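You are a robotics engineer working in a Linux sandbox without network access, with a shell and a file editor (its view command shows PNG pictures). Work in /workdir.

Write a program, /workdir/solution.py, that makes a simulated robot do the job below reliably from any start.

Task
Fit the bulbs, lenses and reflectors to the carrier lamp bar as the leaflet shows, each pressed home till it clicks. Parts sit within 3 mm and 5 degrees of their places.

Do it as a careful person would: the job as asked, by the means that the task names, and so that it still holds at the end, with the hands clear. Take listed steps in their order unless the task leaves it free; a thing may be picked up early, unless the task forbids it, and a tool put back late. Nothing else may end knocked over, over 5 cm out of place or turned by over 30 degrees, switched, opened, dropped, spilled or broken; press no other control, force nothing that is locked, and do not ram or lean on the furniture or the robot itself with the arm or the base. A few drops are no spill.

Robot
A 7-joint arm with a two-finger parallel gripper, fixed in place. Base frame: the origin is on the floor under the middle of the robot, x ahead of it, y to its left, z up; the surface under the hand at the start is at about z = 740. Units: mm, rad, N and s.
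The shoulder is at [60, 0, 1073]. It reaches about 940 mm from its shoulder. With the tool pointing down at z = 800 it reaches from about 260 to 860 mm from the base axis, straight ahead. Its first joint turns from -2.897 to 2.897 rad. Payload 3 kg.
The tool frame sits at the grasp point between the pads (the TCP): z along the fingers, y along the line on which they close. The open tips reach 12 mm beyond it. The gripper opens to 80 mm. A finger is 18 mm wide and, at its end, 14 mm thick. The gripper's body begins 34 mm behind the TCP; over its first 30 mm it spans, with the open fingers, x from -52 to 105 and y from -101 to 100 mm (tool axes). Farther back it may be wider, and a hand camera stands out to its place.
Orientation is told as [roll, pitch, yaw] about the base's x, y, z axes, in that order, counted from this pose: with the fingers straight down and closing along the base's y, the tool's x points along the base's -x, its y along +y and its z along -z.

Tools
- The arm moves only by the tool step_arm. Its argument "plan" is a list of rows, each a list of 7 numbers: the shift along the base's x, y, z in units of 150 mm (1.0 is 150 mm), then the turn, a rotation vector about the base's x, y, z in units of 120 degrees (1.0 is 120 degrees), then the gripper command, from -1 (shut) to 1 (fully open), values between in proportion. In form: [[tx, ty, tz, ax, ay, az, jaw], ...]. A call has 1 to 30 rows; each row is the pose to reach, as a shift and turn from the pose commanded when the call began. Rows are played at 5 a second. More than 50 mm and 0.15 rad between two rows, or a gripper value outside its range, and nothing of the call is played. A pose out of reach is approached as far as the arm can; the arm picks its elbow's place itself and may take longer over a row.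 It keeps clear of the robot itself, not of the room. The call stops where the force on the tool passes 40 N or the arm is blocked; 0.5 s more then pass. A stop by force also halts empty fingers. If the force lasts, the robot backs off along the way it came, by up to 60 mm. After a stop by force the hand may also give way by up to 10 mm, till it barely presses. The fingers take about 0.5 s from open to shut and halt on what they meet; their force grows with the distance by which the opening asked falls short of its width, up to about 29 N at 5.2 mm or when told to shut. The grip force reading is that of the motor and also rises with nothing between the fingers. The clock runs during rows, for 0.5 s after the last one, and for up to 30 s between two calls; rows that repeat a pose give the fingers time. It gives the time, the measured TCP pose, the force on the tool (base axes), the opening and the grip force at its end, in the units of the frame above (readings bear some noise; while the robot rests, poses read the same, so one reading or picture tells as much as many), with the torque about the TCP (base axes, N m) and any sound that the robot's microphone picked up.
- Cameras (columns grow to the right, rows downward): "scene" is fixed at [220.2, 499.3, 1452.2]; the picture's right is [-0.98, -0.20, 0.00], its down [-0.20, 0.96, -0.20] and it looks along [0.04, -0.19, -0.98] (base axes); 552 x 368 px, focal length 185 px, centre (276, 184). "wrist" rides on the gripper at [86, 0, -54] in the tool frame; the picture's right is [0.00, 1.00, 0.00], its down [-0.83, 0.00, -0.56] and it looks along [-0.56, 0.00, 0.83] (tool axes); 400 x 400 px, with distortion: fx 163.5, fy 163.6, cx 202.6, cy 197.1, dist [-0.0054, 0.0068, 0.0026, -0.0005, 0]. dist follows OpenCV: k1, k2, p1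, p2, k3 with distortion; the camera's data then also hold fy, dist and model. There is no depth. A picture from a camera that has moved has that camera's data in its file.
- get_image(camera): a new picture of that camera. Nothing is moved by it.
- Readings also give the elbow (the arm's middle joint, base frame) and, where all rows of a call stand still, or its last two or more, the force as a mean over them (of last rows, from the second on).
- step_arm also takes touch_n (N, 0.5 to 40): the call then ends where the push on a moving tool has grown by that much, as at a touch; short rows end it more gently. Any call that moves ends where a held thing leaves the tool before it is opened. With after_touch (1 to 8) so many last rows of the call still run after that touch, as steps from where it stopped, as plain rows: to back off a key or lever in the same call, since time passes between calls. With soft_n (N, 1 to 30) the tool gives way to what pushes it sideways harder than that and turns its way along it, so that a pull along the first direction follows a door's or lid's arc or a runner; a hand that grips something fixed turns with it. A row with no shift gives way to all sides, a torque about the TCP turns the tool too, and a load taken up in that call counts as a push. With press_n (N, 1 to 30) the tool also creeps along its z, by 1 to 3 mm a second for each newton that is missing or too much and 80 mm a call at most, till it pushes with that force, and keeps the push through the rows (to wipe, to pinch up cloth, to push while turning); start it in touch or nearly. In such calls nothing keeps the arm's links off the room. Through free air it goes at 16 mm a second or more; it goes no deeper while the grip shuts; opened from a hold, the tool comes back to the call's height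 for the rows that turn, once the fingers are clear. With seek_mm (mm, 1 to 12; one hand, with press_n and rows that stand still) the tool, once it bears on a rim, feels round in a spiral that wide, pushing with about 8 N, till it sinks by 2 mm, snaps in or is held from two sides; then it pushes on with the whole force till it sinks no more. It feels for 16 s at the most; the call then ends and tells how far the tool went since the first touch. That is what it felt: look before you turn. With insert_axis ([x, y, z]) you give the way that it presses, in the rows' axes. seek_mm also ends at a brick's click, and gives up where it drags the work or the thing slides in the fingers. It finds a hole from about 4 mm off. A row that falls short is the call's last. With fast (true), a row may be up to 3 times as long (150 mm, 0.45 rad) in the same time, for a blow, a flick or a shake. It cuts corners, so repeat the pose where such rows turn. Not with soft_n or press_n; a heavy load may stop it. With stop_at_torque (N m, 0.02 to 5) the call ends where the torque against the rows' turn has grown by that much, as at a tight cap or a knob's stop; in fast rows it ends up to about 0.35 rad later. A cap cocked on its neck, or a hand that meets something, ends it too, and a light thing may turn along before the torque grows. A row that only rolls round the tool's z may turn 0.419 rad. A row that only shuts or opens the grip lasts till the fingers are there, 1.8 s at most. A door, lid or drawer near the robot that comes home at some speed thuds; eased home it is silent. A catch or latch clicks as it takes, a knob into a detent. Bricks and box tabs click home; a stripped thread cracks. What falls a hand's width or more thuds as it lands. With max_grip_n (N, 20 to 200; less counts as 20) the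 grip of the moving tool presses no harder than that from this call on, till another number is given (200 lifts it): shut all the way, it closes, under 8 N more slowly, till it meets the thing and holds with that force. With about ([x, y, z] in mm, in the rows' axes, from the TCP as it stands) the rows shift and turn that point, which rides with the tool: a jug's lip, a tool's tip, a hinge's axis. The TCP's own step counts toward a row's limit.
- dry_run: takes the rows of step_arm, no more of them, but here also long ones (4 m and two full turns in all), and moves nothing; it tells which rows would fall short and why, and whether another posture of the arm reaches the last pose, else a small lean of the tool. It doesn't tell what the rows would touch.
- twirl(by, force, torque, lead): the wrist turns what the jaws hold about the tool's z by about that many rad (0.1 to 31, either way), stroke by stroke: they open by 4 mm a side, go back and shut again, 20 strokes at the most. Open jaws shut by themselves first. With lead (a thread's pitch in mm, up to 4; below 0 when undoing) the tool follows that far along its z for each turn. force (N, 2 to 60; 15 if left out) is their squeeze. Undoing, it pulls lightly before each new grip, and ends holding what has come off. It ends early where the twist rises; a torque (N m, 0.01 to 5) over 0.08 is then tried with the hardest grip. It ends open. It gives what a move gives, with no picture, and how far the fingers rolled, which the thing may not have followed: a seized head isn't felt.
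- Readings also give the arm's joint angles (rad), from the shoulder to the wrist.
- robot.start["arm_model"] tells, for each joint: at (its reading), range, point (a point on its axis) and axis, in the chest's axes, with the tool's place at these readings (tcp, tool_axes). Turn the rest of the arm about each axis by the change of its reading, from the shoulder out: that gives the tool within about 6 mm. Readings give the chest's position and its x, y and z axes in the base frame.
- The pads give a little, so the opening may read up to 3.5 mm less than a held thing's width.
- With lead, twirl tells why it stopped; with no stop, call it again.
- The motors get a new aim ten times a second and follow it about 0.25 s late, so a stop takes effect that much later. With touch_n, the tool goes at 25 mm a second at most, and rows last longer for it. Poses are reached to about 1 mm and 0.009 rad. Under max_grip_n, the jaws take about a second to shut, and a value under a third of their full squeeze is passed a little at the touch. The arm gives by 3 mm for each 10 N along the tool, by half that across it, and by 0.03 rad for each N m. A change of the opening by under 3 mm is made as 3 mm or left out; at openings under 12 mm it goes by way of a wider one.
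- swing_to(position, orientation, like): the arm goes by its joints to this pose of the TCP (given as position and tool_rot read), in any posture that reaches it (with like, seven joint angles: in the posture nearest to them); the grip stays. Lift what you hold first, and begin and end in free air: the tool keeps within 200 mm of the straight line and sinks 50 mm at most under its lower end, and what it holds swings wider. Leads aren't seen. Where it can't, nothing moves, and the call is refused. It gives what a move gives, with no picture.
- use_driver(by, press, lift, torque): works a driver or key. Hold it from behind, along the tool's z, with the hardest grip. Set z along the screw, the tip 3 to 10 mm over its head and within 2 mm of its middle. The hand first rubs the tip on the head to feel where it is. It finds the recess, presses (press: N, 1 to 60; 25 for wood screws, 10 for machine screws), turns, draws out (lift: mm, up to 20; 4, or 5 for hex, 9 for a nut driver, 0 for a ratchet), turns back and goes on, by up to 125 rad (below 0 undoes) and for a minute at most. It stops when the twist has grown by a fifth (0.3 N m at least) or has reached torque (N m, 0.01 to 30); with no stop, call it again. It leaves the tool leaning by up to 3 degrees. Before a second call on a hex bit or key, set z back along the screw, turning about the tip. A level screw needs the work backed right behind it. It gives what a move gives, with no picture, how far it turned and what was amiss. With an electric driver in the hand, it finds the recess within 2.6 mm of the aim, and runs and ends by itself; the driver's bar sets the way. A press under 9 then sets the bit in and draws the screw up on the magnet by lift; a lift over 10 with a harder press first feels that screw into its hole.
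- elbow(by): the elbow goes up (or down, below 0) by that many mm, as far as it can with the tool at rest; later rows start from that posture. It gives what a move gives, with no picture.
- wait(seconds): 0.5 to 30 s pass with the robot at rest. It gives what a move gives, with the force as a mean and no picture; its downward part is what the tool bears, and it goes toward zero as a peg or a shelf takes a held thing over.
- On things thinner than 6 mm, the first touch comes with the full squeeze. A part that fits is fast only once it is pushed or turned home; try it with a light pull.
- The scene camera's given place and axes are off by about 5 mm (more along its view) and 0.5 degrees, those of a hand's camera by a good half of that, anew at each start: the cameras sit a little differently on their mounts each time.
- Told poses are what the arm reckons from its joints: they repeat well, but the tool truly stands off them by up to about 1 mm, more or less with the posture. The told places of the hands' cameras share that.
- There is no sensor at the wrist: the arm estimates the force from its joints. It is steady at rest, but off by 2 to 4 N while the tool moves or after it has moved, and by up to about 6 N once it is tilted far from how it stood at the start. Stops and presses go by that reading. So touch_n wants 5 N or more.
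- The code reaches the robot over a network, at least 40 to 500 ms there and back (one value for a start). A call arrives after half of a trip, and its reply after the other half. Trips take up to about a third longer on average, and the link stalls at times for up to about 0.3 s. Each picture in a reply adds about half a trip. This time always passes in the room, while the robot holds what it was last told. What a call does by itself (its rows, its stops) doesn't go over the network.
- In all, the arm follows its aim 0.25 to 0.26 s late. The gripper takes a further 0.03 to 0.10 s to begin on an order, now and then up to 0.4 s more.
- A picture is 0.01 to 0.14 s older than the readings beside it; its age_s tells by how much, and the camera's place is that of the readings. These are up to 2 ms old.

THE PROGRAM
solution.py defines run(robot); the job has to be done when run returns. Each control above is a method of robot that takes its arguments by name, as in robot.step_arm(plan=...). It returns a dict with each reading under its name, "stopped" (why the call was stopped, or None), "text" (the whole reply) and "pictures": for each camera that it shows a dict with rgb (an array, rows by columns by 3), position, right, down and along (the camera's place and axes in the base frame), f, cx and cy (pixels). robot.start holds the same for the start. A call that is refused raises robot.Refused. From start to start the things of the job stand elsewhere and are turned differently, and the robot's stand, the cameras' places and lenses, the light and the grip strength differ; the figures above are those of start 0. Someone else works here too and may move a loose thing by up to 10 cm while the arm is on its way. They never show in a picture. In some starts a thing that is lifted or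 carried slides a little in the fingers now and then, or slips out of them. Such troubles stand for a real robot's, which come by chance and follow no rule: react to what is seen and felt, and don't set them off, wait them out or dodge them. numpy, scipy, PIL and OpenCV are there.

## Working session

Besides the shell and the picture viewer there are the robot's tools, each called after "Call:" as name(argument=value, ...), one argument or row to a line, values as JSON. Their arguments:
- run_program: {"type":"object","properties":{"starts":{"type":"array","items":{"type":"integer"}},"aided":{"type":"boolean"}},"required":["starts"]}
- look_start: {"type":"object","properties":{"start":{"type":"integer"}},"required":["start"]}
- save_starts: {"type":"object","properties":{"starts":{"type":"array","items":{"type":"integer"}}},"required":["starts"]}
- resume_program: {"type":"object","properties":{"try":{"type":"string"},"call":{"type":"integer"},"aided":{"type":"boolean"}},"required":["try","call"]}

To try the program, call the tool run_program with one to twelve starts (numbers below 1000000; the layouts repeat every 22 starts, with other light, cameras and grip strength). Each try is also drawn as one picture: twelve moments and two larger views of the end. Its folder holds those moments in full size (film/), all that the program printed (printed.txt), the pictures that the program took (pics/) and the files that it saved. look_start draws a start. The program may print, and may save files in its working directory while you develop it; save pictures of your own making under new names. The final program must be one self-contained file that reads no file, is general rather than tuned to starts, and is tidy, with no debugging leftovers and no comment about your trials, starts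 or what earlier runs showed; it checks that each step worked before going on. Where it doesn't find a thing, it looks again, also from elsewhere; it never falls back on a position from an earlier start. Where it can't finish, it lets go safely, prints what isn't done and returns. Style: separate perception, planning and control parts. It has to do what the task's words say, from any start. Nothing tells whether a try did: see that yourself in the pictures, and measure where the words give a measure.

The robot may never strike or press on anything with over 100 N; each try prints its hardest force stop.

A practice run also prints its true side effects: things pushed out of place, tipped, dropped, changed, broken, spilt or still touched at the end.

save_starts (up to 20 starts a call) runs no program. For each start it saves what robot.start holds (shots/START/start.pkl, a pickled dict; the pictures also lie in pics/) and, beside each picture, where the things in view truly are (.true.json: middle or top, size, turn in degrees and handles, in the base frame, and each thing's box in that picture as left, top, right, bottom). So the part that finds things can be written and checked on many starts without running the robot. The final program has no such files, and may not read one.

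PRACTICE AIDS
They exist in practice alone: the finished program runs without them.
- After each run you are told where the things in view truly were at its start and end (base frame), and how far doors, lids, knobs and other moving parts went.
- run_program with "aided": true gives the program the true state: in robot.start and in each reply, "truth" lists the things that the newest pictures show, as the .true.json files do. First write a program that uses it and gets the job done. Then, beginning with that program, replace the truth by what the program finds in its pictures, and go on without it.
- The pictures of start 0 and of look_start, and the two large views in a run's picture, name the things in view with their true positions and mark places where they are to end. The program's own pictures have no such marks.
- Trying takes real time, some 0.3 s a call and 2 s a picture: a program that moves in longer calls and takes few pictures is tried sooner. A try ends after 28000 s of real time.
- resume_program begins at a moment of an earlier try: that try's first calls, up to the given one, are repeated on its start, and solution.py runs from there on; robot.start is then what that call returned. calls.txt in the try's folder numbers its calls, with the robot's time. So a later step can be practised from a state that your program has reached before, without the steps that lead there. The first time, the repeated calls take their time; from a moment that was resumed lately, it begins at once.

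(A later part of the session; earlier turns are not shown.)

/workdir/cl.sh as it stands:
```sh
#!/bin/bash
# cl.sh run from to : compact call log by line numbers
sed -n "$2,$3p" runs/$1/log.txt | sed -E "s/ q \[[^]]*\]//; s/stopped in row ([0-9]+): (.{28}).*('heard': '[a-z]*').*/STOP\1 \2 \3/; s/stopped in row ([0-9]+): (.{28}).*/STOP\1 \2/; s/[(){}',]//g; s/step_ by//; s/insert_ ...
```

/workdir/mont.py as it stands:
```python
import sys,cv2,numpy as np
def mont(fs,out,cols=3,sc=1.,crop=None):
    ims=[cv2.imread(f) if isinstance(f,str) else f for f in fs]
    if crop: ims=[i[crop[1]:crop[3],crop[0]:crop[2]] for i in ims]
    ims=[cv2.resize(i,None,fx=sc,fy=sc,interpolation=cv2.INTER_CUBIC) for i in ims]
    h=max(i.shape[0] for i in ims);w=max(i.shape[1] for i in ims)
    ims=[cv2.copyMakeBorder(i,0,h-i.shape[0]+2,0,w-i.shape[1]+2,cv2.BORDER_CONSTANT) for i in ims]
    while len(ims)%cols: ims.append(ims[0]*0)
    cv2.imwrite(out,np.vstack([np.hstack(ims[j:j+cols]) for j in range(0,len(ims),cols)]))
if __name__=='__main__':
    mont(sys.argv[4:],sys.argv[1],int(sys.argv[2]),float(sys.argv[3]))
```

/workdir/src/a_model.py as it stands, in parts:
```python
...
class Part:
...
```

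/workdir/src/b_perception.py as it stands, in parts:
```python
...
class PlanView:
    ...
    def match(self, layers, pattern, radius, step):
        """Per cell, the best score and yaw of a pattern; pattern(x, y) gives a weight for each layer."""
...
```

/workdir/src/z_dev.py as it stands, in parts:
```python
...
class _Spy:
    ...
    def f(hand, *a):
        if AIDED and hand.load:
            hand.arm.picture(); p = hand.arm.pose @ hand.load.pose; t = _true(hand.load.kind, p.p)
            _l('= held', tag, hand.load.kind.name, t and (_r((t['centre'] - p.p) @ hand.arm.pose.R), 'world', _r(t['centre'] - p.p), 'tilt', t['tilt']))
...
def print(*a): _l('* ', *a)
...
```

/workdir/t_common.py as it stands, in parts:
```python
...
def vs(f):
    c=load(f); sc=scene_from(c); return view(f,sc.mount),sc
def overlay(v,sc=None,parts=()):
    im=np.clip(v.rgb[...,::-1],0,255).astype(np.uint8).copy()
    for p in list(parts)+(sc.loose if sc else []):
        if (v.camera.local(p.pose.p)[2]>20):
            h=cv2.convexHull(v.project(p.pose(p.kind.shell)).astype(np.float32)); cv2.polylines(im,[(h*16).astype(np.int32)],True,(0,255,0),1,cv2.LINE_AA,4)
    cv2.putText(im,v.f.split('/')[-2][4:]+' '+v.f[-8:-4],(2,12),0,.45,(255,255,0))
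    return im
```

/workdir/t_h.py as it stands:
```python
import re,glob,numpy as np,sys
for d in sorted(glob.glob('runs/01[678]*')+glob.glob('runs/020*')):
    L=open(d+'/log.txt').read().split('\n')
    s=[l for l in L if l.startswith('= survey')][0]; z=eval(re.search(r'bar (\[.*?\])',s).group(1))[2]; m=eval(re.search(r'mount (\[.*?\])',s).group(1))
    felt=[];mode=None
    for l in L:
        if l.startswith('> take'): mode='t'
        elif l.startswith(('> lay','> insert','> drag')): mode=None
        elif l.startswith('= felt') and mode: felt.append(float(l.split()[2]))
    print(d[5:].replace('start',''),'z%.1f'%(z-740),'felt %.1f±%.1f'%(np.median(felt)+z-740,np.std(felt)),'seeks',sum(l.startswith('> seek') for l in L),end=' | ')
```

Call:
run_program(
  starts=[66,68,70],
  aided=true,
)

```text
start 66: the program ran to its end; ended at 1383 s after 890 calls; force stops 0; side effects: none; picture: runs/021_start66/film.png
truly, at the start (base frame, mm): carrier lamp bar middle [306.0, 518.0, 759.0], turned -45.0 degrees; small bulb middle [248.0, 470.0, 747.0], turned 145.0 degrees; large bulb middle [489.0, 460.0, 749.0], turned 68.0 degrees; amber bulb middle [255.0, 696.0, 750.0], turned -8.0 degrees; small bulb middle [381.0, 555.0, 747.0], turned 21.0 degrees; large bulb middle [74.0, 454.0, 749.0], turned 174.0 degrees; amber bulb middle [553.0, 427.0, 749.0], turned 74.0 degrees; round reflector middle [3.0, 791.0, 746.0], turned -26.0 degrees; red lens middle [-68.0, 696.0, 765.0], turned 37.0 degrees; amber lens middle [181.0, 847.0, 765.0], turned -119.0 degrees; round reflector middle [429.0, 196.0, 746.0], turned -117.0 degrees; red lens middle [692.0, 252.0, 765.0], turned 73.0 degrees; amber lens middle [685.0, 490.0, 765.0], turned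 -8.0 degrees; bulb block middle [285.0, 356.0, 747.0], turned -45.0 degrees
truly, at the end (base frame, mm): carrier lamp bar middle [306.0, 518.0, 759.0], turned -45.0 degrees; small bulb middle [222.0, 436.0, 747.0], turned 54.0 degrees; large bulb middle [489.0, 460.0, 749.0], turned 68.0 degrees; amber bulb middle [255.0, 696.0, 750.0], turned -8.0 degrees; small bulb middle [381.0, 555.0, 747.0], turned 21.0 degrees; large bulb middle [74.0, 454.0, 749.0], turned 174.0 degrees; amber bulb middle [553.0, 427.0, 749.0], turned 74.0 degrees; round reflector middle [238.0, 586.0, 770.0], turned -53.0 degrees; red lens middle [429.0, 395.0, 789.0], turned -45.0 degrees; amber lens middle [126.0, 699.0, 789.0], turned 135.0 degrees; round reflector middle [374.0, 450.0, 770.0], turned 2.0 degrees; red lens middle [277.0, 379.0, 781.0], turned 116.0 degrees; amber lens middle [685.0, 490.0, 765.0], turned -8.0 degrees; leaflet middle [451.0, 704.0, 873.0], turned -48.0 degrees; bulb block middle [285.0, 355.0, 747.0], turned -45.0 degrees; bulb block middle [142.0, 493.0, 747.0], turned -44.0 degrees
4 fitted; calls 890 sim 1383 cpu 99

start 68: the program ran to its end; ended at 1488 s after 971 calls; force stops 1, the hardest at 40 N; side effects: none; picture: runs/021_start68/film.png
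truly, at the start (base frame, mm): carrier lamp bar middle [382.0, 533.0, 759.0], turned -48.0 degrees; large bulb middle [161.0, 561.0, 749.0], turned 150.0 degrees; amber bulb middle [350.0, 374.0, 749.0], turned -125.0 degrees; large bulb middle [575.0, 144.0, 749.0], turned -8.0 degrees; amber bulb middle [323.0, 449.0, 749.0], turned 45.0 degrees; round reflector middle [76.0, 433.0, 746.0], turned 4.0 degrees; red lens middle [-22.0, 614.0, 765.0], turned 56.0 degrees; amber lens middle [29.0, 713.0, 765.0], turned 69.0 degrees; round reflector middle [551.0, -1.0, 746.0], turned -24.0 degrees; red lens middle [529.0, 227.0, 765.0], turned 128.0 degrees; amber lens middle [657.0, 218.0, 765.0], turned -132.0 degrees; bulb block middle [356.0, 285.0, 747.0], turned -45.0 degrees; bulb block middle [214.0, 426.0, 747.0], turned -45.0 degrees
truly, at the end (base frame, mm): carrier lamp bar middle [380.0, 532.0, 759.0], turned -48.0 degrees; small bulb middle [253.0, 299.0, 747.0], turned -25.0 degrees; large bulb middle [65.0, 630.0, 750.0], turned 163.0 degrees; amber bulb middle [350.0, 374.0, 749.0], turned -125.0 degrees; small bulb middle [197.0, 334.0, 747.0], turned -31.0 degrees; amber bulb middle [473.0, 352.0, 750.0], turned -143.0 degrees; round reflector middle [316.0, 603.0, 770.0], turned -3.0 degrees; red lens middle [264.0, 661.0, 789.0], turned -48.0 degrees; amber lens middle [29.0, 713.0, 765.0], turned 69.0 degrees; red lens middle [497.0, 403.0, 789.0], turned 132.0 degrees; amber lens middle [551.0, 343.0, 789.0], turned -48.0 degrees; leaflet middle [588.0, 629.0, 873.0], turned -52.0 degrees; bulb block middle [214.0, 423.0, 747.0], turned -44.0 degrees; bulb block middle [356.0, 285.0, 747.0], turned -45.0 degrees
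4 fitted; calls 971 sim 1488 cpu 100

start 70: the program ran to its end; ended at 1011 s after 561 calls; force stops 0; side effects: none; picture: runs/021_start70/film.png
truly, at the start (base frame, mm): carrier lamp bar middle [561.0, 336.0, 759.0], turned -45.0 degrees; small bulb middle [157.0, 591.0, 747.0], turned -47.0 degrees; large bulb middle [377.0, 415.0, 749.0], turned -77.0 degrees; amber bulb middle [661.0, 111.0, 749.0], turned -109.0 degrees; small bulb middle [815.0, 94.0, 747.0], turned 14.0 degrees; large bulb middle [384.0, 217.0, 749.0], turned -138.0 degrees; amber bulb middle [617.0, 392.0, 749.0], turned -72.0 degrees; round reflector middle [470.0, 612.0, 746.0], turned 93.0 degrees; red lens middle [254.0, 416.0, 765.0], turned 20.0 degrees; amber lens middle [182.0, 485.0, 765.0], turned 142.0 degrees; round reflector middle [854.0, 35.0, 746.0], turned 79.0 degrees; red lens middle [736.0, -22.0, 765.0], turned -127.0 degrees; amber lens middle [649.0, 17.0, 765.0], turned -6.0 degrees; bulb block middle [532.0, 179.0, 747.0], turned -45.0 degrees; bulb block middle [391.0, 320.0, 747.0], turned -45.0 degrees
truly, at the end (base frame, mm): carrier lamp bar middle [561.0, 336.0, 759.0], turned -45.0 degrees; small bulb middle [157.0, 591.0, 747.0], turned -47.0 degrees; large bulb middle [377.0, 415.0, 749.0], turned -77.0 degrees; amber bulb middle [263.0, 401.0, 749.0], turned 32.0 degrees; small bulb middle [815.0, 94.0, 747.0], turned 14.0 degrees; large bulb middle [384.0, 217.0, 749.0], turned -138.0 degrees; amber bulb middle [617.0, 392.0, 749.0], turned -72.0 degrees; round reflector middle [493.0, 404.0, 770.0], turned -172.0 degrees; red lens middle [438.0, 459.0, 789.0], turned 135.0 degrees; amber lens middle [182.0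, 485.0, 765.0], turned 142.0 degrees; round reflector middle [629.0, 268.0, 770.0], turned 101.0 degrees; red lens middle [736.0, -22.0, 765.0], turned -127.0 degrees; amber lens middle [741.0, 156.0, 789.0], turned 135.0 degrees; leaflet middle [754.0, 471.0, 873.0], turned -40.0 degrees; bulb block middle [529.0, 178.0, 747.0], turned -45.0 degrees; bulb block middle [391.0, 321.0, 747.0], turned -45.0 degrees
4 fitted; calls 561 sim 1010 cpu 64
```

```bash
cd /workdir && python summ.py runs/021*
```

```text
021_start66 (touch 1.5 tip 1.1)(x53)
    87:DROP reflector 258 -29
   
    88: left reflector: the reflector has slipped out of the fingers
   
    112:reflector [260 -57 23] tilt 36 true 36 [-0 1 3] m
    171:reflector [389 -22 10] tilt 3 true 0 [2 -0 3] p|
    254:DROP amber lens -111 -49
   
    257: left amber lens: the amber lens has slipped out of the fingers
   
    281:amber lens [-208 -105 28] tilt 87 true 90 [-0 0 1] m
    340:amber lens [-258 -164 26] tilt 4 true 0 [1 1 1] p|
    421:DROP reflector 13 -60
   
    422: right reflector: the reflector has slipped out of the fingers
   
    447:reflector [41 -67 6] tilt 177 true 180 [1 -1 -0] m
    507:reflector [392 -21 5] tilt 179 true 180 [1 0 -1] m
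    563:reflector [350 -58 26] tilt 92 true 90 [0 0 0] m
    617:reflector [387 -26 26] tilt 91 true 90 [0 0 -0] 
    634: right reflector: the hand met something on its way down
   
    658:reflector [387 -27 26] tilt 91 true 90 [0 -0 -0] m
    714:reflector None true 90 [148 -53 -20] (x765)
    772: right reflector: no loose reflector is in sight
   
    806:reflector None true 0 [-92 -267 -24] (x810)
    848:reflector None true 0 [-204 -156 -24] (x852)
    895:reflector [391 -21 26] tilt 91 true 90 [1 -0 -0] m
    946:reflector [385 -23 26] tilt 91 true 90 [0 -0 0] mR968
    1004:reflector [389 -19 10] tilt 3 true 0 [2 0 4] p|
    1083:DROP red lens 95 -58
   
    1084: right red lens: the red lens has slipped out of the fingers
   
    1109:red lens None true 90 [-13 -8 -16] 
    1134: right red lens: the red lens is not where it was
   
    1154: right red lens: the red lens is not where it was
   p| bar [0.6  0.5  0.16] insp 3.6
021_start68 (touch 0.3 tip 0.0)
    80:DROP reflector -167 -37
   
    83: left reflector: the reflector has slipped out of the fingers
   
    107:reflector [-167 -91 6] tilt 176 true 180 [0 0 -1] m
    164:reflector [-97 -111 6] tilt 178 true 180 [-0 -0 -1] m
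    217:reflector [-96 -111 6] tilt 178 true 180 [-0 -0 -1] m
    268:reflector [-96 -111 6] tilt 178 true 180 [-0 -0 -1] m
    321:reflector [-96 -111 6] tilt 179 true 180 [0 -1 -1] m
    371:reflector [-96 -112 6] tilt 179 true 180 [-0 -0 -1] m
    422:reflector [-95 -112 6] tilt 179 true 180 [-0 -1 -1] m
    473:reflector [-96 -112 6] tilt 178 true 180 [0 0 -1] m
    526:reflector [-96 -112 6] tilt 179 true 180 [0 -1 -1] m
    577:reflector [-96 -111 6] tilt 179 true 180 [-0 -0 -1] m
    627:reflector [-96 -112 6] tilt 179 true 180 [0 0 -1] m
    684:reflector [371 -234 27] tilt 92 true 90 [-1 0 0] m
    741:reflector [372 -219 10] tilt 1 true 0 [-1 0 3] p|
    825:DROP amber lens -102 -59
   
    826: right amber lens: the amber lens has slipped out of the fingers
   
    850:amber lens [-4 -96 29] tilt 87 true 90 [0 -1 0] mR879R881R883R885
    917:amber lens [-96 -109 28] tilt 3 true 0 [-1 1 1] p|
    994:DROP red lens -153 -31
   
    995: right red lens: the red lens has slipped out of the fingers
   
    1020:red lens [-88 -129 27] tilt 88 true 90 [-2 -1 -1] m
    1080:red lens [-186 -145 46] tilt 88 true 90 [0 1 -1] m
    1135:red lens [-186 -145 26] tilt 2 true 0 [-1 -0 0] p|
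    1213:DROP red lens 80 -23
   
    1214: left red lens: the red lens has slipped out of the fingers
   
    1238:red lens [82 -21 48] tilt 13 true 0 [2 -1 -2] m
    1295:red lens [-97 -108 26] tilt 7 true 0 [-1 -1 0] p| bar [0.3  1.1  0.23] insp 1.9
021_start70 (touch 1.4 tip 1.8)(x50)(x58)
    87:DROP red lens 134 -33
   
    88: left red lens: the red lens has slipped out of the fingers
   
    113:red lens [194 -138 33] tilt 170 true 169 [2 -2 1] m
    178:red lens [-254 -147 45] tilt 89 true 90 [1 -0 -0] m
    228:red lens [-256 -147 26] tilt 6 true 0 [1 0 2] p|
    310:DROP reflector 185 -16
   
    311: left reflector: the reflector has slipped out of the fingers
   
    336:reflector [187 -84 10] tilt 1 true 0 [1 -0 4] Cmp|
    466:DROP amber lens 21 -48
   
    467: right amber lens: the amber lens has slipped out of the fingers
   
    491:amber lens [-10 -132 34] tilt 91 true 91 [0 -0 1] m
    554:amber lens [247 -165 27] tilt 5 true 0 [1 1 3] p|
    634:DROP reflector -40 -41
   
    635: right reflector: the reflector has slipped out of the fingers
   
    660:reflector [-40 -40 33] tilt 1 true 0 [1 0 4] m
    716:reflector [246 -165 9] tilt 1 true 0 [1 0 4] p| bar [0.3  0.3  0.07] insp 2.5
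```

```bash
cd /workdir && export OMP_NUM_THREADS=1 OPENBLAS_NUM_THREADS=1 && ./cl.sh 021_start66 617 640; ./cl.sh 021_start66 658 690;  grep -n 'stopped\|40 N' runs/021_start68/log.txt | grep -v touch_n | cut -c1-300; ./cl.sh 021_start68 870 895
cat > t_ex.py <<'E'
# t_ex.py run:line ... : redo an examination offline, draw its views
from t_common import *
import re
def exam(run,line):
    L=open('runs/%s/log.txt'%run).read().split('\n'); i=line-1; j=max(k for k in range(i) if L[k].startswith('> examine'))
    fs=['runs/%s/p_%04d.pkl'%(run,int(m.group(1))) for l in L[j:i] if (m:=re.match(r'  #(\d+) pic',l))]
    V=[vs(f)[0] for f in fs]; sc=vs(fs[-1])[1]; part=[p for p in sc.loose if p.doubtful and p.kind.name in L[j]][0]
    return V,sc,part
def loc(f,*a):
    D={}
    def tr(fr,ev,arg):
        if fr.f_code is f.__code__:
            if ev=='return': D.update(fr.f_locals)
            return tr
    sys.setprofile(tr); r=f(*a); sys.setprofile(None); return r,D
if __name__=='__main__':
    ims=[]
    for a in sys.argv[1:]:
        r,l=a.split(':'); V,sc,part=exam(r,int(l)); p,D=loc(measure_cover,V[1:],sc,part); q=D.get('pose')
        print(a,p is not None,[(x.colour,int(x.area),round(x.whole.mean(),2)) for x in D['patches']],q and (abs(D['misses'](q))[D['whole']]<2.5).mean())
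        for v in (V+V)[:6]:
            im=overlay(v,None,[Part(part.kind,q)] if q else [])
            for x in D['patches']:
                if x.view is v: cv2.circle(im,tuple(np.int32(x.middle)),3,(255,255,0),1)
            ims.append(im)
    mont(ims,'v/a.png',3)
E
python t_ex.py 021_start66:1109
```

```text
= examine reflector [387.0 -26.0 26.0] tilt 91 true 90 [0.0 0.0 -0.0]
= inspect True reflector [561.1 225.0 766.0] q0.00 err [0.1 0.0 -0.0] 90 90
> search reflector
> inspect reflector [561.1 225.0 766.0] 86 q0.00
= inspect True reflector [561.1 225.0 766.0] q0.00 err [0.1 0.0 -0.0] 90 90
> make_ready reflector [561.1 225.0 766.0] 86 q0.00 1
> move_part reflector [561.1 225.0 766.0] 86 q0.00
> take reflector [561.1 225.0 766.0] 86 q0.00 cost 0.2 [560.4 215.0 767.1] z [0.06 0.85 -0.52] 76
> travel cost 0.2 [560.4 215.0 767.1] z [0.06 0.85 -0.52] 76
  #448 696s swing dq 0.03  p [545.0 212.4 893.0] F [-0.8 0.1 -0.2] w 79.8  
  #449 699s swing dq 0.04  p [560.9 214.8 843.4] F [-1.1 -0.7 0.1] w 79.8  
  #450 700s  [0.0 0.0 0.0]  p [560.8 214.9 843.3] F [-0.9 -0.6 0.0] w 75.8  
  #451 704s  [-0.4 0.1 -72.2] touch_n: 7.0 p [560.5 215.6 780.5] F [-3.3 -1.3 4.4] w 75.8 STOP15 the force on the tool change
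  #452 705s  [-0.1 -0.6 -9.4] touch_n: 7.0 p [560.5 215.2 780.4] F [-2.3 -1.0 0.0] w 75.8 STOP2 the force on the tool change
! TROUBLE in take the hand met something on its way down call 452
! TROUBLE in move_part the hand met something on its way down call 452
! TROUBLE in make_ready the hand met something on its way down call 452
*  right reflector: the hand met something on its way down
> free_hand
  #453 706s  [0.0 0.0 0.0]  p [560.7 215.1 780.5] F [-1.3 -0.4 0.6] w 79.8  
  #454 708s  [0.0 0.0 82.7]  p [560.5 214.9 863.4] F [-0.9 -1.6 -0.1] w 79.8  
> inspect reflector [561.1 225.0 766.0] 86 q0.00
> examine reflector [561.1 225.0 766.0] 86 q0.00
> travel cost 0.0 [623.0 252.8 924.3] z [-0.25 -0.11 -0.96] 80.0
= examine reflector [387.0 -27.0 26.0] tilt 91 true 90 [0.0 -0.0 -0.0]
= inspect True reflector [561.2 224.9 765.9] q0.00 err [0.2 -0.1 -0.1] 3 90
> check_bar
> travel cost 0.0 [334.7 546.2 990.2] z [-0.31 -0.31 -0.9] 80.0
  #473 739s swing dq 0.07  p [334.3 546.8 990.7] F [-1.7 1.5 1.0] w 79.8  
  #475 pic
= bar [306.4 517.6] -45.1 err [0.6 0.0] -0.1 10
> search reflector
> inspect reflector [561.2 224.9 765.9] -1 q0.00
= inspect True reflector [561.2 224.9 765.9] q0.00 err [0.2 -0.1 -0.1] 3 90
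> make_ready reflector [561.2 224.9 765.9] -1 q0.00 1
> move_part reflector [561.2 224.9 765.9] -1 q0.00
> take reflector [561.2 224.9 765.9] -1 q0.00 cost 8.2 [560.8 224.8 768.4] z [0.15 0.01 -0.99] 76
> travel cost 8.2 [560.8 224.8 768.4] z [0.15 0.01 -0.99] 76
  #476 745s swing dq 0.02  p [560.8 224.5 852.8] F [-0.7 0.7 0.3] w 79.8  
  #477 746s  [0.0 0.0 0.0]  p [560.8 224.5 852.7] F [-0.7 0.7 0.4] w 75.8  
  #478 749s  [-6.0 0.8 -43.8] touch_n: 7.0 p [555.1 225.4 808.6] F [-0.5 0.3 1.0] w 75.8  
  #479 751s  [5.1 -0.5 -36.3] touch_n: 7.0 p [560.4 225.3 772.4] F [0.1 1.0 -0.2] w 75.8  
  #480 752s  [0.4 -0.5 -4.0]  p [560.3 224.7 768.5] F [0.1 -0.1 1.0] w 75.8  
  #481 754s  [0.0 0.0 0.0]  p [560.3 224.5 768.3] F [0.1 0.0 0.9] w 50.6  
  #482 756s  [0.0 0.0 78.4]  p [560.2 224.3 847.8] F [0.0 0.9 0.9] w 50.6  
  #484 pic
= held lifted reflector [-0.1 0.6 0.8] world [-0.5 0.2 -0.9] tilt 90
> lay cost 0.3 [566.3 226.4 768.2] z [0.0 -0.0 -1.0] 64.0
> travel cost 0.3 [566.3 226.4 768.2] z [0.0 -0.0 -1.0] 64.0
  #485 758s swing dq 0.02  p [566.6 226.8 850.0] F [-0.6 0.7 0.1] w 50.6  
  #487 pic
= held moved reflector [0.1 0.6 0.7] world [-0.6 -0.1 -0.7] tilt 88
  #488 764s  [-0.3 -0.3 -74.0] touch_n: 7.0 p [566.5 226.1 776.5] F [0.0 -0.1 0.9] w 50.6  
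> feel_down [566.3 226.4 768.2] 10.0
  #489 766s  [-0.2 0.3 -18.3] touch_n: 5.0 p [566.5 226.5 769.1] F [-0.2 1.4 0.2] w 50.6 STOP8 the force on the tool change
  #490 767s  [-0.2 -0.1 -10.9] touch_n: 5.0 p [566.5 226.2 769.1] F [-0.5 0.6 0.0] w 50.6 STOP3 the force on the tool change
= felt 0.9
  #620 965s  [-0.1 -0.6 -0.3]  p [295.5 466.9 781.3] F [1.3 -0.9 2.6] w 80.0  
  #621 967s  [0.0 0.0 0.0]  p [295.3 466.9 780.6] F [0.8 0.7 1.6] w 54.9  
  #622 968s  [0.0 0.0 71.4]  p [295.2 466.9 851.9] F [0.0 1.7 1.2] w 54.9  
  #624 pic
= held lifted amber lens [0.2 -1.9 0.6] world [-0.2 2.0 -0.4] tilt 90
> lay cost 0.0 [221.2 526.4 774.8] z [0.62 0.13 -0.78] 66.0
> travel cost 0.0 [221.2 526.4 774.8] z [0.62 0.13 -0.78] 66.0
  #625 973s swing dq 0.05  p [260.2 498.3 866.7] F [-0.8 0.1 1.7] w 54.7  
  #626 975s swing dq 0.01  p [231.4 484.5 916.9] F [-1.0 0.8 0.4] w 54.7  
  #627 swing_to REFUSED it found no way there; nothing moved
  #628 976s swing dq 0.04  p [219.1 496.4 889.0] F [-1.2 -0.1 1.4] w 54.7  
  #629 swing_to REFUSED it found no way there; nothing moved
  #630 977s  [-5.7 10.6 -22.8]  p [212.9 506.7 866.5] F [-0.6 1.5 1.1] w 54.7  
  #631 swing_to REFUSED it found no way there; nothing moved
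  #632 978s  [1.9 10.3 -16.2]  p [215.1 517.3 850.0] F [0.5 1.2 1.5] w 54.7  
  #633 swing_to REFUSED it found no way there; nothing moved
  #634 980s  [6.1 9.1 -7.2]  p [221.5 525.8 843.1] F [0.7 0.5 0.3] w 54.7  
  #636 pic
= held moved amber lens [-0.6 -0.6 0.0] world [0.6 -0.5 0.4] tilt 4
  #637 985s  [0.2 0.5 -59.9] touch_n: 7.0 p [221.4 526.5 782.7] F [-0.3 -0.2 2.4] w 54.7  
> feel_down [221.2 526.4 774.8] 10.0
  #638 987s  [-0.2 -0.1 -17.9] touch_n: 5.0 p [220.4 526.6 775.1] F [-0.2 0.8 1.1] w 54.4 STOP8 the force on the tool change
  #639 988s  [0.8 -0.2 -10.3] touch_n: 5.0 p [221.4 526.8 775.2] F [-0.9 0.9 2.7] w 54.4 STOP3 the force on the tool change
= felt 0.4
  #640 990s  [0.0 0.0 0.0]  p [221.4 526.8 775.2] F [-1.1 1.2 2.1] w 66.4  
  #641 991s  [0.0 0.0 56.0]  p [221.3 526.1 830.8] F [-0.1 0.5 0.2] w 66.4  
021_start66:1109 False [('red', 6622, np.float64(0.75)), ('red', 8067, np.float64(1.0)), ('red', 6168, np.float64(0.88)), ('red', 6307, np.float64(1.0)), ('red', 6697, np.float64(1.0))] 0.4954954954954955
```

View /workdir/v/a.png

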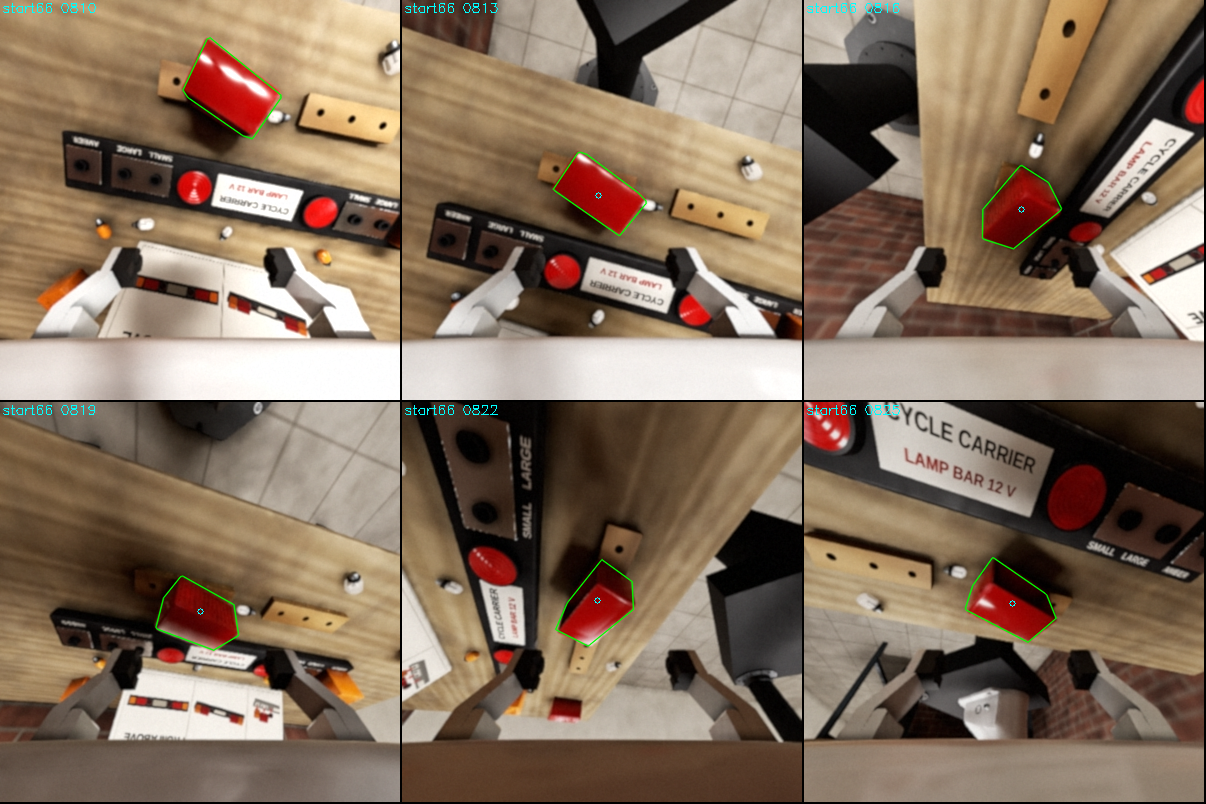

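```bash
cd /workdir && export OMP_NUM_THREADS=1 OPENBLAS_NUM_THREADS=1 && grep -nE '^> (take|lay) |^= felt' runs/021_start66/log.txt | sed -n '12,45p' | cut -c1-150; sed -n 626,630p runs/021_start66/log.txt | cut -c1-200; grep -nE '^> (take|lay) |^= felt' runs/021_start68/log.txt | sed -n '40,52p' | cut -c1-150; grep -n 'F \[[^]]*[0-9][0-9]\.[0-9]' runs/021_start68/log.txt | cut -c1-250 | head; grep -n -i 'force' runs/021_start68/calls.txt | head -5; python t_ex.py 021_start66:658 021_start66:714
```

```text
306:> lay ('cost 0.0', [1.2, 571.6, 775.9], 'z', [0.36, 0.79, -0.5], 66.0)
316:= felt 2.7
351:> take ('amber lens', [7.8, 584.3, 764.9], -116, 'q0.95') ('cost 0.0', [7.8, 584.3, 775.9], 'z', [0.0, 0.0, -1.0], 78)
374:= felt 1.1
398:> take ('reflector', [429.6, 195.9, 745.9], 0, 'q0.92') ('cost 0.0', [429.6, 195.9, 754.4], 'z', [0.0, 0.0, -1.0], 72)
408:= felt 1.3
459:> take ('reflector', [287.2, 441.2, 745.7], 95, 'q0.00') ('cost 18.1', [286.7, 441.5, 755.7], 'z', [0.05, -0.03, -1.0], 76)
468:= felt 2.0
474:> lay ('cost 0.0', [566.3, 226.4, 755.9], 'z', [0.0, 0.0, -1.0], 64.0)
483:= felt 3.1
514:> take ('reflector', [568.2, 225.0, 745.3], 124, 'q0.00') ('cost 11.4', [566.5, 225.4, 755.4], 'z', [0.75, -0.15, -0.65], 76)
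523:= felt 1.9
529:> lay ('cost 0.7', [520.9, 234.8, 767.8], 'z', [-0.35, -0.52, -0.78], 64.0)
539:= felt -0.4
570:> take ('reflector', [512.2, 229.2, 766.1], 2, 'q0.00') ('cost 7.8', [512.1, 229.2, 768.6], 'z', [0.03, -0.04, -1.0], 76)
582:> lay ('cost 0.4', [566.3, 226.4, 768.4], 'z', [-0.01, -0.05, -1.0], 64.0)
592:= felt 0.0
624:> take ('reflector', [561.1, 225.0, 766.0], 86, 'q0.00') ('cost 0.2', [560.4, 215.0, 767.1], 'z', [0.06, 0.85, -0.52], 76)
670:> take ('reflector', [561.2, 224.9, 765.9], -1, 'q0.00') ('cost 8.2', [560.8, 224.8, 768.4], 'z', [0.15, 0.01, -0.99], 76)
681:> lay ('cost 0.3', [566.3, 226.4, 768.2], 'z', [0.0, -0.0, -1.0], 64.0)
690:= felt 0.9
901:> take ('reflector', [567.6, 225.9, 765.9], 26, 'q0.00') ('cost 7.7', [567.6, 225.8, 768.4], 'z', [0.02, 0.01, -1.0], 76)
913:> lay ('cost 0.2', [566.3, 226.4, 768.4], 'z', [-0.0, 0.0, -1.0], 64.0)
922:= felt 0.2
953:> take ('reflector', [562.3, 228.9, 766.1], -1, 'q0.00') ('cost 0.3', [555.9, 221.2, 767.2], 'z', [0.56, 0.65, -0.52], 76)
965:> lay ('cost 1.0', [565.0, 226.5, 755.9], 'z', [0.54, -0.06, -0.84], 64.0)
979:= felt 2.5
1015:> take ('reflector', [567.6, 229.1, 745.9], 0, 'q0.91') ('cost 0.0', [567.6, 229.1, 754.4], 'z', [0.0, 0.0, -1.0], 72)
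1024:= felt 1.4
1040:= felt 2.6
1064:> take ('red lens', [692.1, 192.0, 764.9], 75, 'q0.97') ('cost 0.0', [692.1, 192.0, 775.9], 'z', [0.0, 0.0, -1.0], 78)
1128:> take ('red lens', [278.9, 376.1, 764.9], 116, 'q0.85') ('cost 0.1', [278.9, 376.1, 775.9], 'z', [0.0, 0.0, -1.0], 78)
1148:> take ('red lens', [279.0, 376.0, 764.9], 116, 'q0.85') ('cost 0.1', [279.0, 376.0, 775.9], 'z', [0.0, 0.0, -1.0], 78)
1168:> take ('red lens', [-67.1, 697.1, 764.9], 37, 'q0.94') ('cost 0.0', [-67.1, 697.1, 775.9], 'z', [0.0, 0.0, -1.0], 78)
  #448 696s swing dq 0.03  p [545.0, 212.4, 893.0] F [-0.8, 0.1, -0.2] w 79.8 q [0.1, 0.3, 0.2, 2.1, 0.6, 1.0, -1.1]  
  #449 699s swing dq 0.04  p [560.9, 214.8, 843.4] F [-1.1, -0.7, 0.1] w 79.8 q [0.1, 0.4, 0.1, 2.2, 1.5, 0.9, 0.6]  
  #450 700s step_ by [0.0, 0.0, 0.0]  p [560.8, 214.9, 843.3] F [-0.9, -0.6, 0.0] w 75.8 q [0.1, 0.4, 0.1, 2.2, 1.5, 0.9, 0.6]  
  #451 704s step_ by [-0.4, 0.1, -72.2] {'touch_n': 7.0} p [560.5, 215.6, 780.5] F [-3.3, -1.3, 4.4] w 75.8 q [0.1, 0.6, 0.1, 2.2, 1.6, 0.9, 0.4] stopped in row 15: the force on the tool changed by as
  #452 705s step_ by [-0.1, -0.6, -9.4] {'touch_n': 7.0} p [560.5, 215.2, 780.4] F [-2.3, -1.0, 0.0] w 75.8 q [0.1, 0.6, 0.0, 2.2, 1.6, 0.9, 0.4] stopped in row 2: the force on the tool changed by as 
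715:= felt 2.6
752:> take ('reflector', [466.6, 108.3, 744.8], 0, 'q0.93') ('cost 0.0', [466.6, 108.3, 753.3], 'z', [0.0, 0.0, -1.0], 72)
763:= felt 1.5
780:= felt 2.2
806:> take ('amber lens', [656.1, 217.9, 763.8], -132, 'q0.94') ('cost 0.0', [656.1, 217.9, 774.8], 'z', [0.0, 0.0, -1.0], 78)
862:> take ('amber lens', [305.1, 470.4, 767.3], -68, 'q0.00') ('cost 0.1', [295.2, 467.4, 780.9], 'z', [0.7, 0.24, -0.67], 78)
875:> lay ('cost 0.0', [221.2, 526.4, 774.8], 'z', [0.62, 0.13, -0.78], 66.0)
893:= felt 0.4
928:> take ('amber lens', [234.6, 529.1, 763.8], 99, 'q0.96') ('cost 0.0', [234.6, 529.1, 774.8], 'z', [0.0, 0.0, -1.0], 78)
950:= felt 0.6
975:> take ('red lens', [529.0, 227.5, 763.8], 128, 'q0.97') ('cost 0.0', [529.0, 227.5, 774.8], 'z', [0.0, 0.0, -1.0], 78)
1032:> take ('red lens', [225.4, 510.0, 766.1], 127, 'q0.00') ('cost 10.1', [251.5, 476.7, 789.9], 'z', [-0.48, 0.61, -0.63], 74)
1045:> lay ('cost 0.0', [143.6, 548.9, 827.3], 'z', [0.09, 0.62, -0.78], 62.0)
784:  #560 876s step_ by [-0.0, -0.0, -2.2]  p [317.8, 605.0, 779.0] F [-0.7, -1.6, 12.0] w 49.4 q [1.2, 0.8, 0.0, 1.8, -0.0, 0.6, -0.6]  
785:  #561 878s step_ by [-0.0, -0.0, -2.2]  p [317.8, 605.2, 778.9] F [-1.7, -4.2, 16.3] w 49.4 q [1.2, 0.8, 0.0, 1.8, -0.0, 0.6, -0.6]  
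786:  #562 878s step_ by [-0.0, -0.0, -2.2]  p [317.8, 605.2, 778.8] F [-2.6, -6.2, 20.2] w 49.4 q [1.2, 0.8, 0.0, 1.8, -0.0, 0.6, -0.6]  
787:  #563 880s step_ by [-0.0, -0.0, -2.2]  p [317.6, 604.5, 778.0] F [-3.4, -8.6, 24.8] w 49.4 q [1.2, 0.8, 0.0, 1.8, -0.0, 0.6, -0.6]  {'heard': 'snap'}
954:  #687 1058s step_ by [-0.0, -0.0, -2.2]  p [551.0, 342.6, 799.7] F [-4.2, -0.5, 13.6] w 54.1 q [0.6, 0.6, 0.0, 2.0, -0.0, 0.5, -1.7]  
955:  #688 1059s step_ by [-0.0, -0.0, -2.2]  p [551.1, 342.6, 799.6] F [-6.6, -2.1, 19.9] w 54.1 q [0.6, 0.6, 0.0, 2.0, -0.0, 0.5, -1.7]  
956:  #689 1060s step_ by [-0.0, -0.0, -2.2]  p [550.7, 342.6, 798.4] F [-11.0, -3.8, 23.7] w 54.1 q [0.6, 0.6, 0.0, 2.0, -0.0, 0.5, -1.7]  {'heard': 'snap'}
1173:  #848 1306s step_ by [-0.0, -0.0, -2.2]  p [496.8, 402.7, 798.8] F [-5.6, -1.0, 12.3] w 54.1 q [1.1, 0.6, -0.3, 2.0, 0.3, 0.6, 1.4]  
1174:  #849 1307s step_ by [-0.0, -0.0, -2.2]  p [496.9, 402.9, 798.7] F [-7.6, -2.8, 18.9] w 54.1 q [1.1, 0.6, -0.3, 2.0, 0.3, 0.6, 1.4]  
1175:  #850 1308s step_ by [-0.0, -0.0, -2.2]  p [496.0, 402.8, 797.8] F [-10.0, -4.2, 22.1] w 54.1 q [1.1, 0.6, -0.3, 2.0, 0.3, 0.6, 1.4]  {'heard': 'snap'}
021_start66:658 True [('dark', 711, np.float64(1.0)), ('dark', 1738, np.float64(1.0)), ('red', 505, np.float64(1.0)), ('red', 1052, np.float64(1.0)), ('dark', 1281, np.float64(1.0))] 0.8416666666666667
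021_start66:714 False [('red', 6208, np.float64(0.79)), ('red', 4506, np.float64(0.58)), ('red', 4760, np.float64(0.67)), ('red', 2549, np.float64(0.71)), ('red', 3436, np.float64(0.67))] 0.25609756097560976
```

View /workdir/v/a.png

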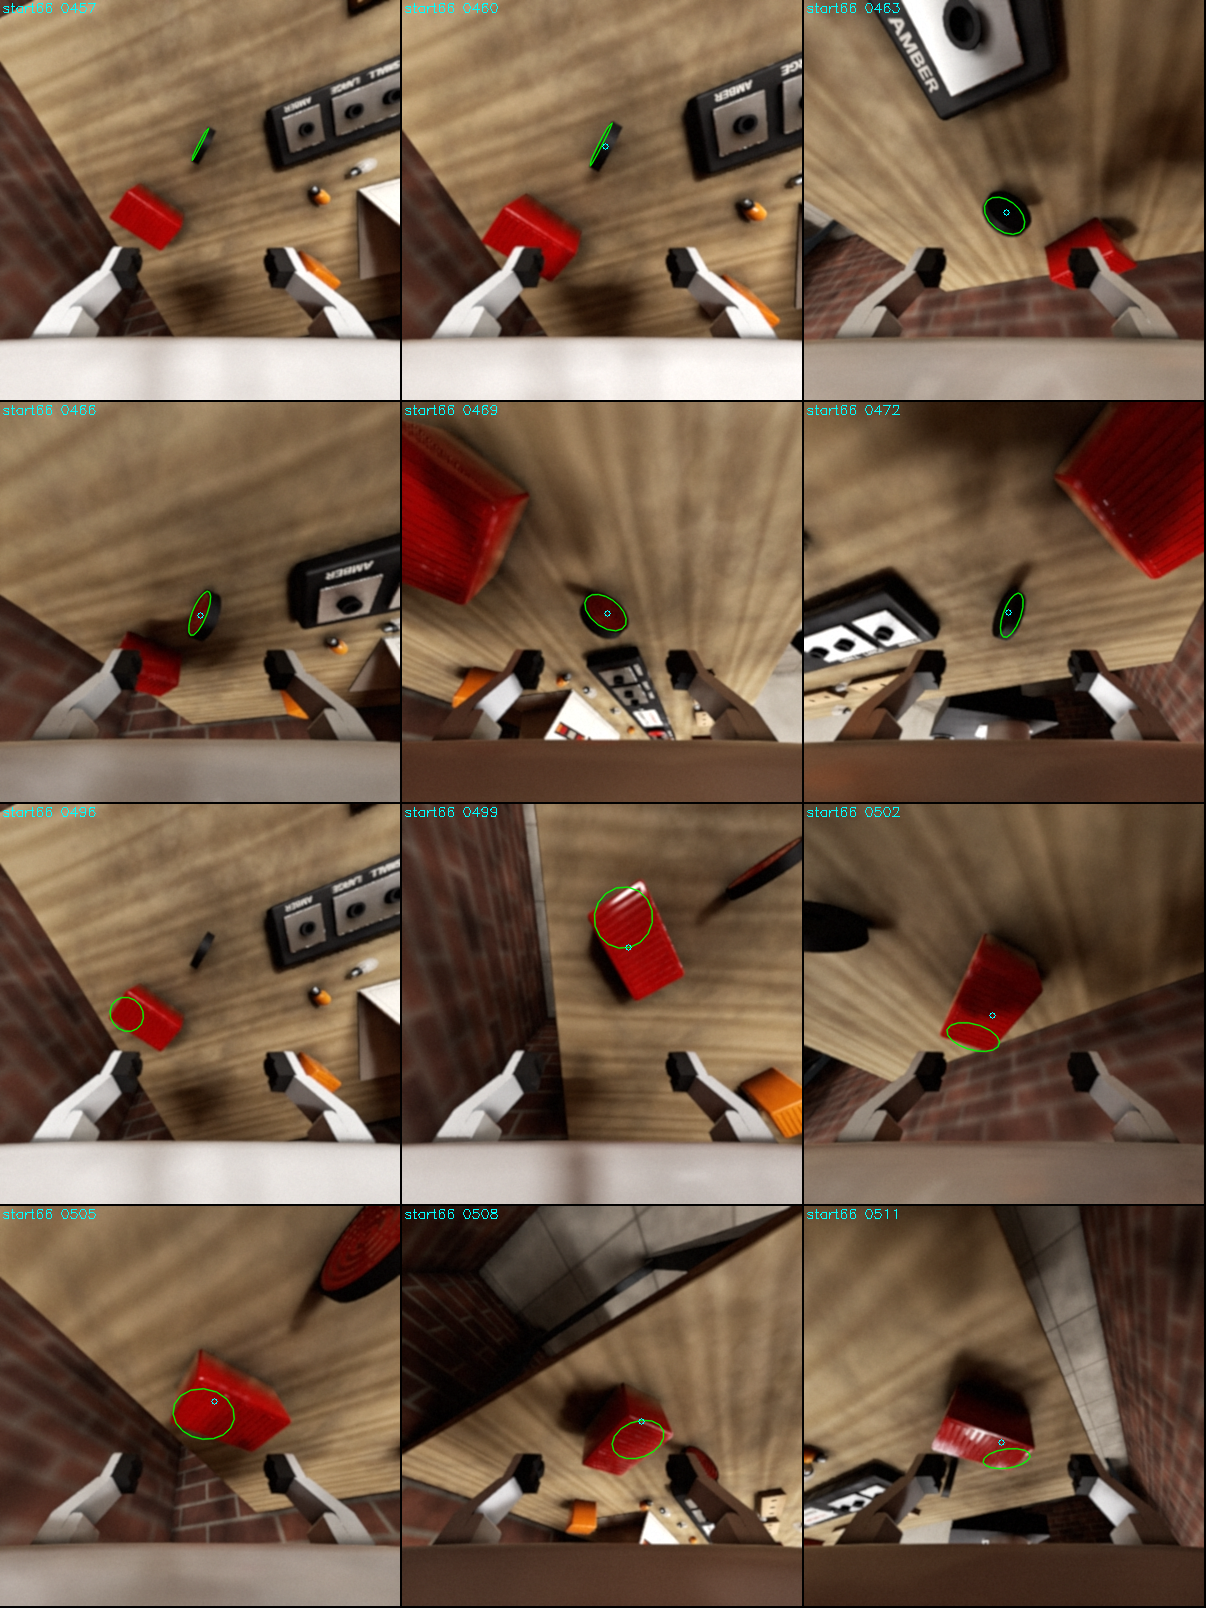

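```bash
cd /workdir && grep -ho "stopped in row [0-9]*: .\{50\}" runs/021_start68/log.txt | sed 's/row [0-9]*//' | sort | uniq -c; grep -n -v 'changed by as' runs/021_start68/log.txt | grep -i 'force\|block' | cut -c1-400; grep -n -v 'changed by as' runs/020*/log.txt | grep -i 'force\|blocked' | cut -c1-300; sed -n 30,45p runs/021_start68/log.txt | cut -c1-220; python t_h.py
```

```text
     48 stopped in : the force on the tool changed by as much as was as
      1 stopped in : the force on the tool passed its limit at 40 N (th
46:= survey bar [381.4, 532.0, 738.8] -48.2 mount [3.9, -1.2, -2.8] leaflet [514.0, 572.0, 739.0] 213 blocks 3 [('large bulb', 0.9), ('amber bulb', 0.89), ('amber bulb', 0.85), ('red lens', 0.96), ('red lens', 0.96), ('amber lens', 0.96), ('amber lens', 0.97), ('reflector', 0.92), ('small bulb', 0.9), ('small bulb', 0.89), ('reflector', 0.89), ('large bulb', 0.86)]
64:  #46 79s step_ by [0.0, 0.1, -9.1] {'touch_n': 5.0} p [75.3, 432.7, 752.2] F [0.4, 0.6, -0.4] w 65.6 q [1.5, 0.4, -0.0, 2.6, 0.0, 0.2, 0.7] stopped in row 5: the force on the tool passed its limit at 40 N (the  {'stopped in row 5': 'the force on the tool passed its limit at 40 N (the readings are from after the stop); the commanded pose is now the measured one'}
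runs/020_start111/log.txt:51:  #39 67s step_ by [0.2, -0.2, -9.2] {'touch_n': 5.0} p [409.7, 105.4, 752.1] F [-1.0, 0.3, -0.1] w 32.6 q [0.3, 0.4, -0.0, 2.8, -0.0, 0.0, -0.2] stopped in row 6: the force on the tool passed its limit at 40 N (the  {'stopped in row 6': 'the force on the tool passed its
> travel ('cost 0.0', [381.4, 532.0, 775.2], 'z', [0.0, 0.0, -1.0], 0.0)
  #28 41s swing dq 0.01  p [381.7, 532.2, 818.9] F [0.4, 0.9, -0.9] w 80.0 q [1.0, 0.6, -0.0, 1.9, 0.0, 0.6, -0.0]  
  #29 42s step_ by [0.0, 0.0, 0.0]  p [381.6, 532.3, 818.8] F [0.4, 1.0, -0.9] w 0.0 q [1.0, 0.6, -0.0, 1.9, 0.0, 0.6, -0.0]  
  #30 45s step_ by [-0.2, -0.3, -33.6] {'touch_n': 7.0} p [380.8, 532.2, 785.5] F [-1.1, -0.6, 0.5] w 0.0 q [1.0, 0.7, -0.0, 1.9, -0.0, 0.6, 0.0]  
> feel_down [381.4, 532.0, 775.2] 8.0
  #31 47s step_ by [0.6, -0.2, -18.3] {'touch_n': 5.0} p [381.1, 531.6, 775.5] F [0.9, -0.3, -0.3] w 0.0 q [1.0, 0.7, 0.0, 1.9, 0.0, 0.6, -0.0] stopped in row 11: the force on the tool changed by as much as was ask {'sto
  #32 49s step_ by [0.3, 0.4, -8.3] {'touch_n': 5.0} p [381.1, 531.7, 775.5] F [-0.3, 0.1, -0.2] w 0.0 q [1.0, 0.7, 0.0, 1.9, 0.0, 0.6, -0.0] stopped in row 3: the force on the tool changed by as much as was aske {'stopp
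= felt 0.3
= touch 0.3 tip 0.0
  #33 50s step_ by [0.0, 0.0, 45.7]  p [382.1, 531.1, 821.3] F [-0.7, 1.4, -2.2] w 0.0 q [1.0, 0.6, 0.0, 1.9, -0.0, 0.6, -0.0]  
> check_bar
> travel ('cost 0.0', [411.2, 558.6, 989.1], 'z', [-0.33, -0.29, -0.9], 80.0)
  #34 60s swing dq 0.01  p [410.9, 558.0, 988.3] F [-3.1, -0.8, -2.5] w 0.0 q [1.0, 0.8, 0.0, 1.1, 0.1, 1.7, 0.2]  
  #35 62s step_ by [0.0, 0.0, 0.0]  p [411.6, 558.7, 989.6] F [-2.4, 1.3, -2.4] w 79.5 q [1.0, 0.8, 0.0, 1.1, 0.1, 1.7, 0.2]  
  #37 pic
= bar [381.4, 532.0] -48.23 ('err', [0.3, -1.1], -0.23) 12
016_51 z-0.4 felt 0.5±0.2 seeks 7 | 016_54 z-0.2 felt 0.7±0.2 seeks 2 | 017_55 z0.7 felt 0.5±0.1 seeks 0 | 017_56 z0.1 felt 0.8±0.2 seeks 1 | 017_58 z0.0 felt 0.8±0.4 seeks 4 | 017_59 z0.2 felt 0.7±0.1 seeks 0 | 017_60 z-0.5 felt 0.2±0.2 seeks 0 | 017_61 z-0.6 felt 0.7±0.2 seeks 0 | 017_62 z0.1 felt 1.1±0.2 seeks 1 | 017_63 z0.1 felt 1.0±0.2 seeks 0 | 017_64 z-0.4 felt 0.8±0.2 seeks 1 | 017_65 z-0.4 felt 0.7±0.3 seeks 0 | 018_57 z-0.1 felt 0.6±0.3 seeks 1 | 018_66 z-0.2 felt 1.1±0.2 seeks 0 | 018_67 z-0.2 felt 0.8±0.2 seeks 5 | 018_68 z-0.6 felt 0.3±0.2 seeks 0 | 018_69 z-0.2 felt 0.6±0.1 seeks 0 | 018_70 z0.6 felt 1.4±0.3 seeks 0 | 018_71 z-0.6 felt 0.5±0.1 seeks 0 | 018_72 z-0.6 felt -0.1±0.2 seeks 1 | 018_74 z0.6 felt 0.5±0.1 seeks 0 | 018_75 z0.3 felt 1.0±0.1 seeks 0 | 018_79 z-0.1 felt 0.8±0.2 seeks 4 | 018_83 z-0.4 felt 0.8±0.2 seeks 0 | 020_100 z-0.6 felt 0.2±0.2 seeks 0 | 020_101 z0.0 felt 0.8±0.3 seeks 0 | 020_102 z-0.3 felt 0.4±0.2 seeks 0 | 020_103 z-0.3 felt 0.8±0.3 seeks 0 | 020_104 z0.0 felt 0.7±0.2 seeks 0 | 020_105 z-0.2 felt 0.4±0.3 seeks 0 | 020_106 z0.0 felt 0.5±0.2 seeks 0 | 020_107 z0.0 felt 0.9±0.2 seeks 0 | 020_108 z-2.0 felt 2.1±0.5 seeks 7 | 020_109 z0.4 felt 0.9±0.2 seeks 0 | 020_110 z0.0 felt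 0.8±0.2 seeks 0 | 020_111 z-0.9 felt 0.2±0.3 seeks 0 | 
```

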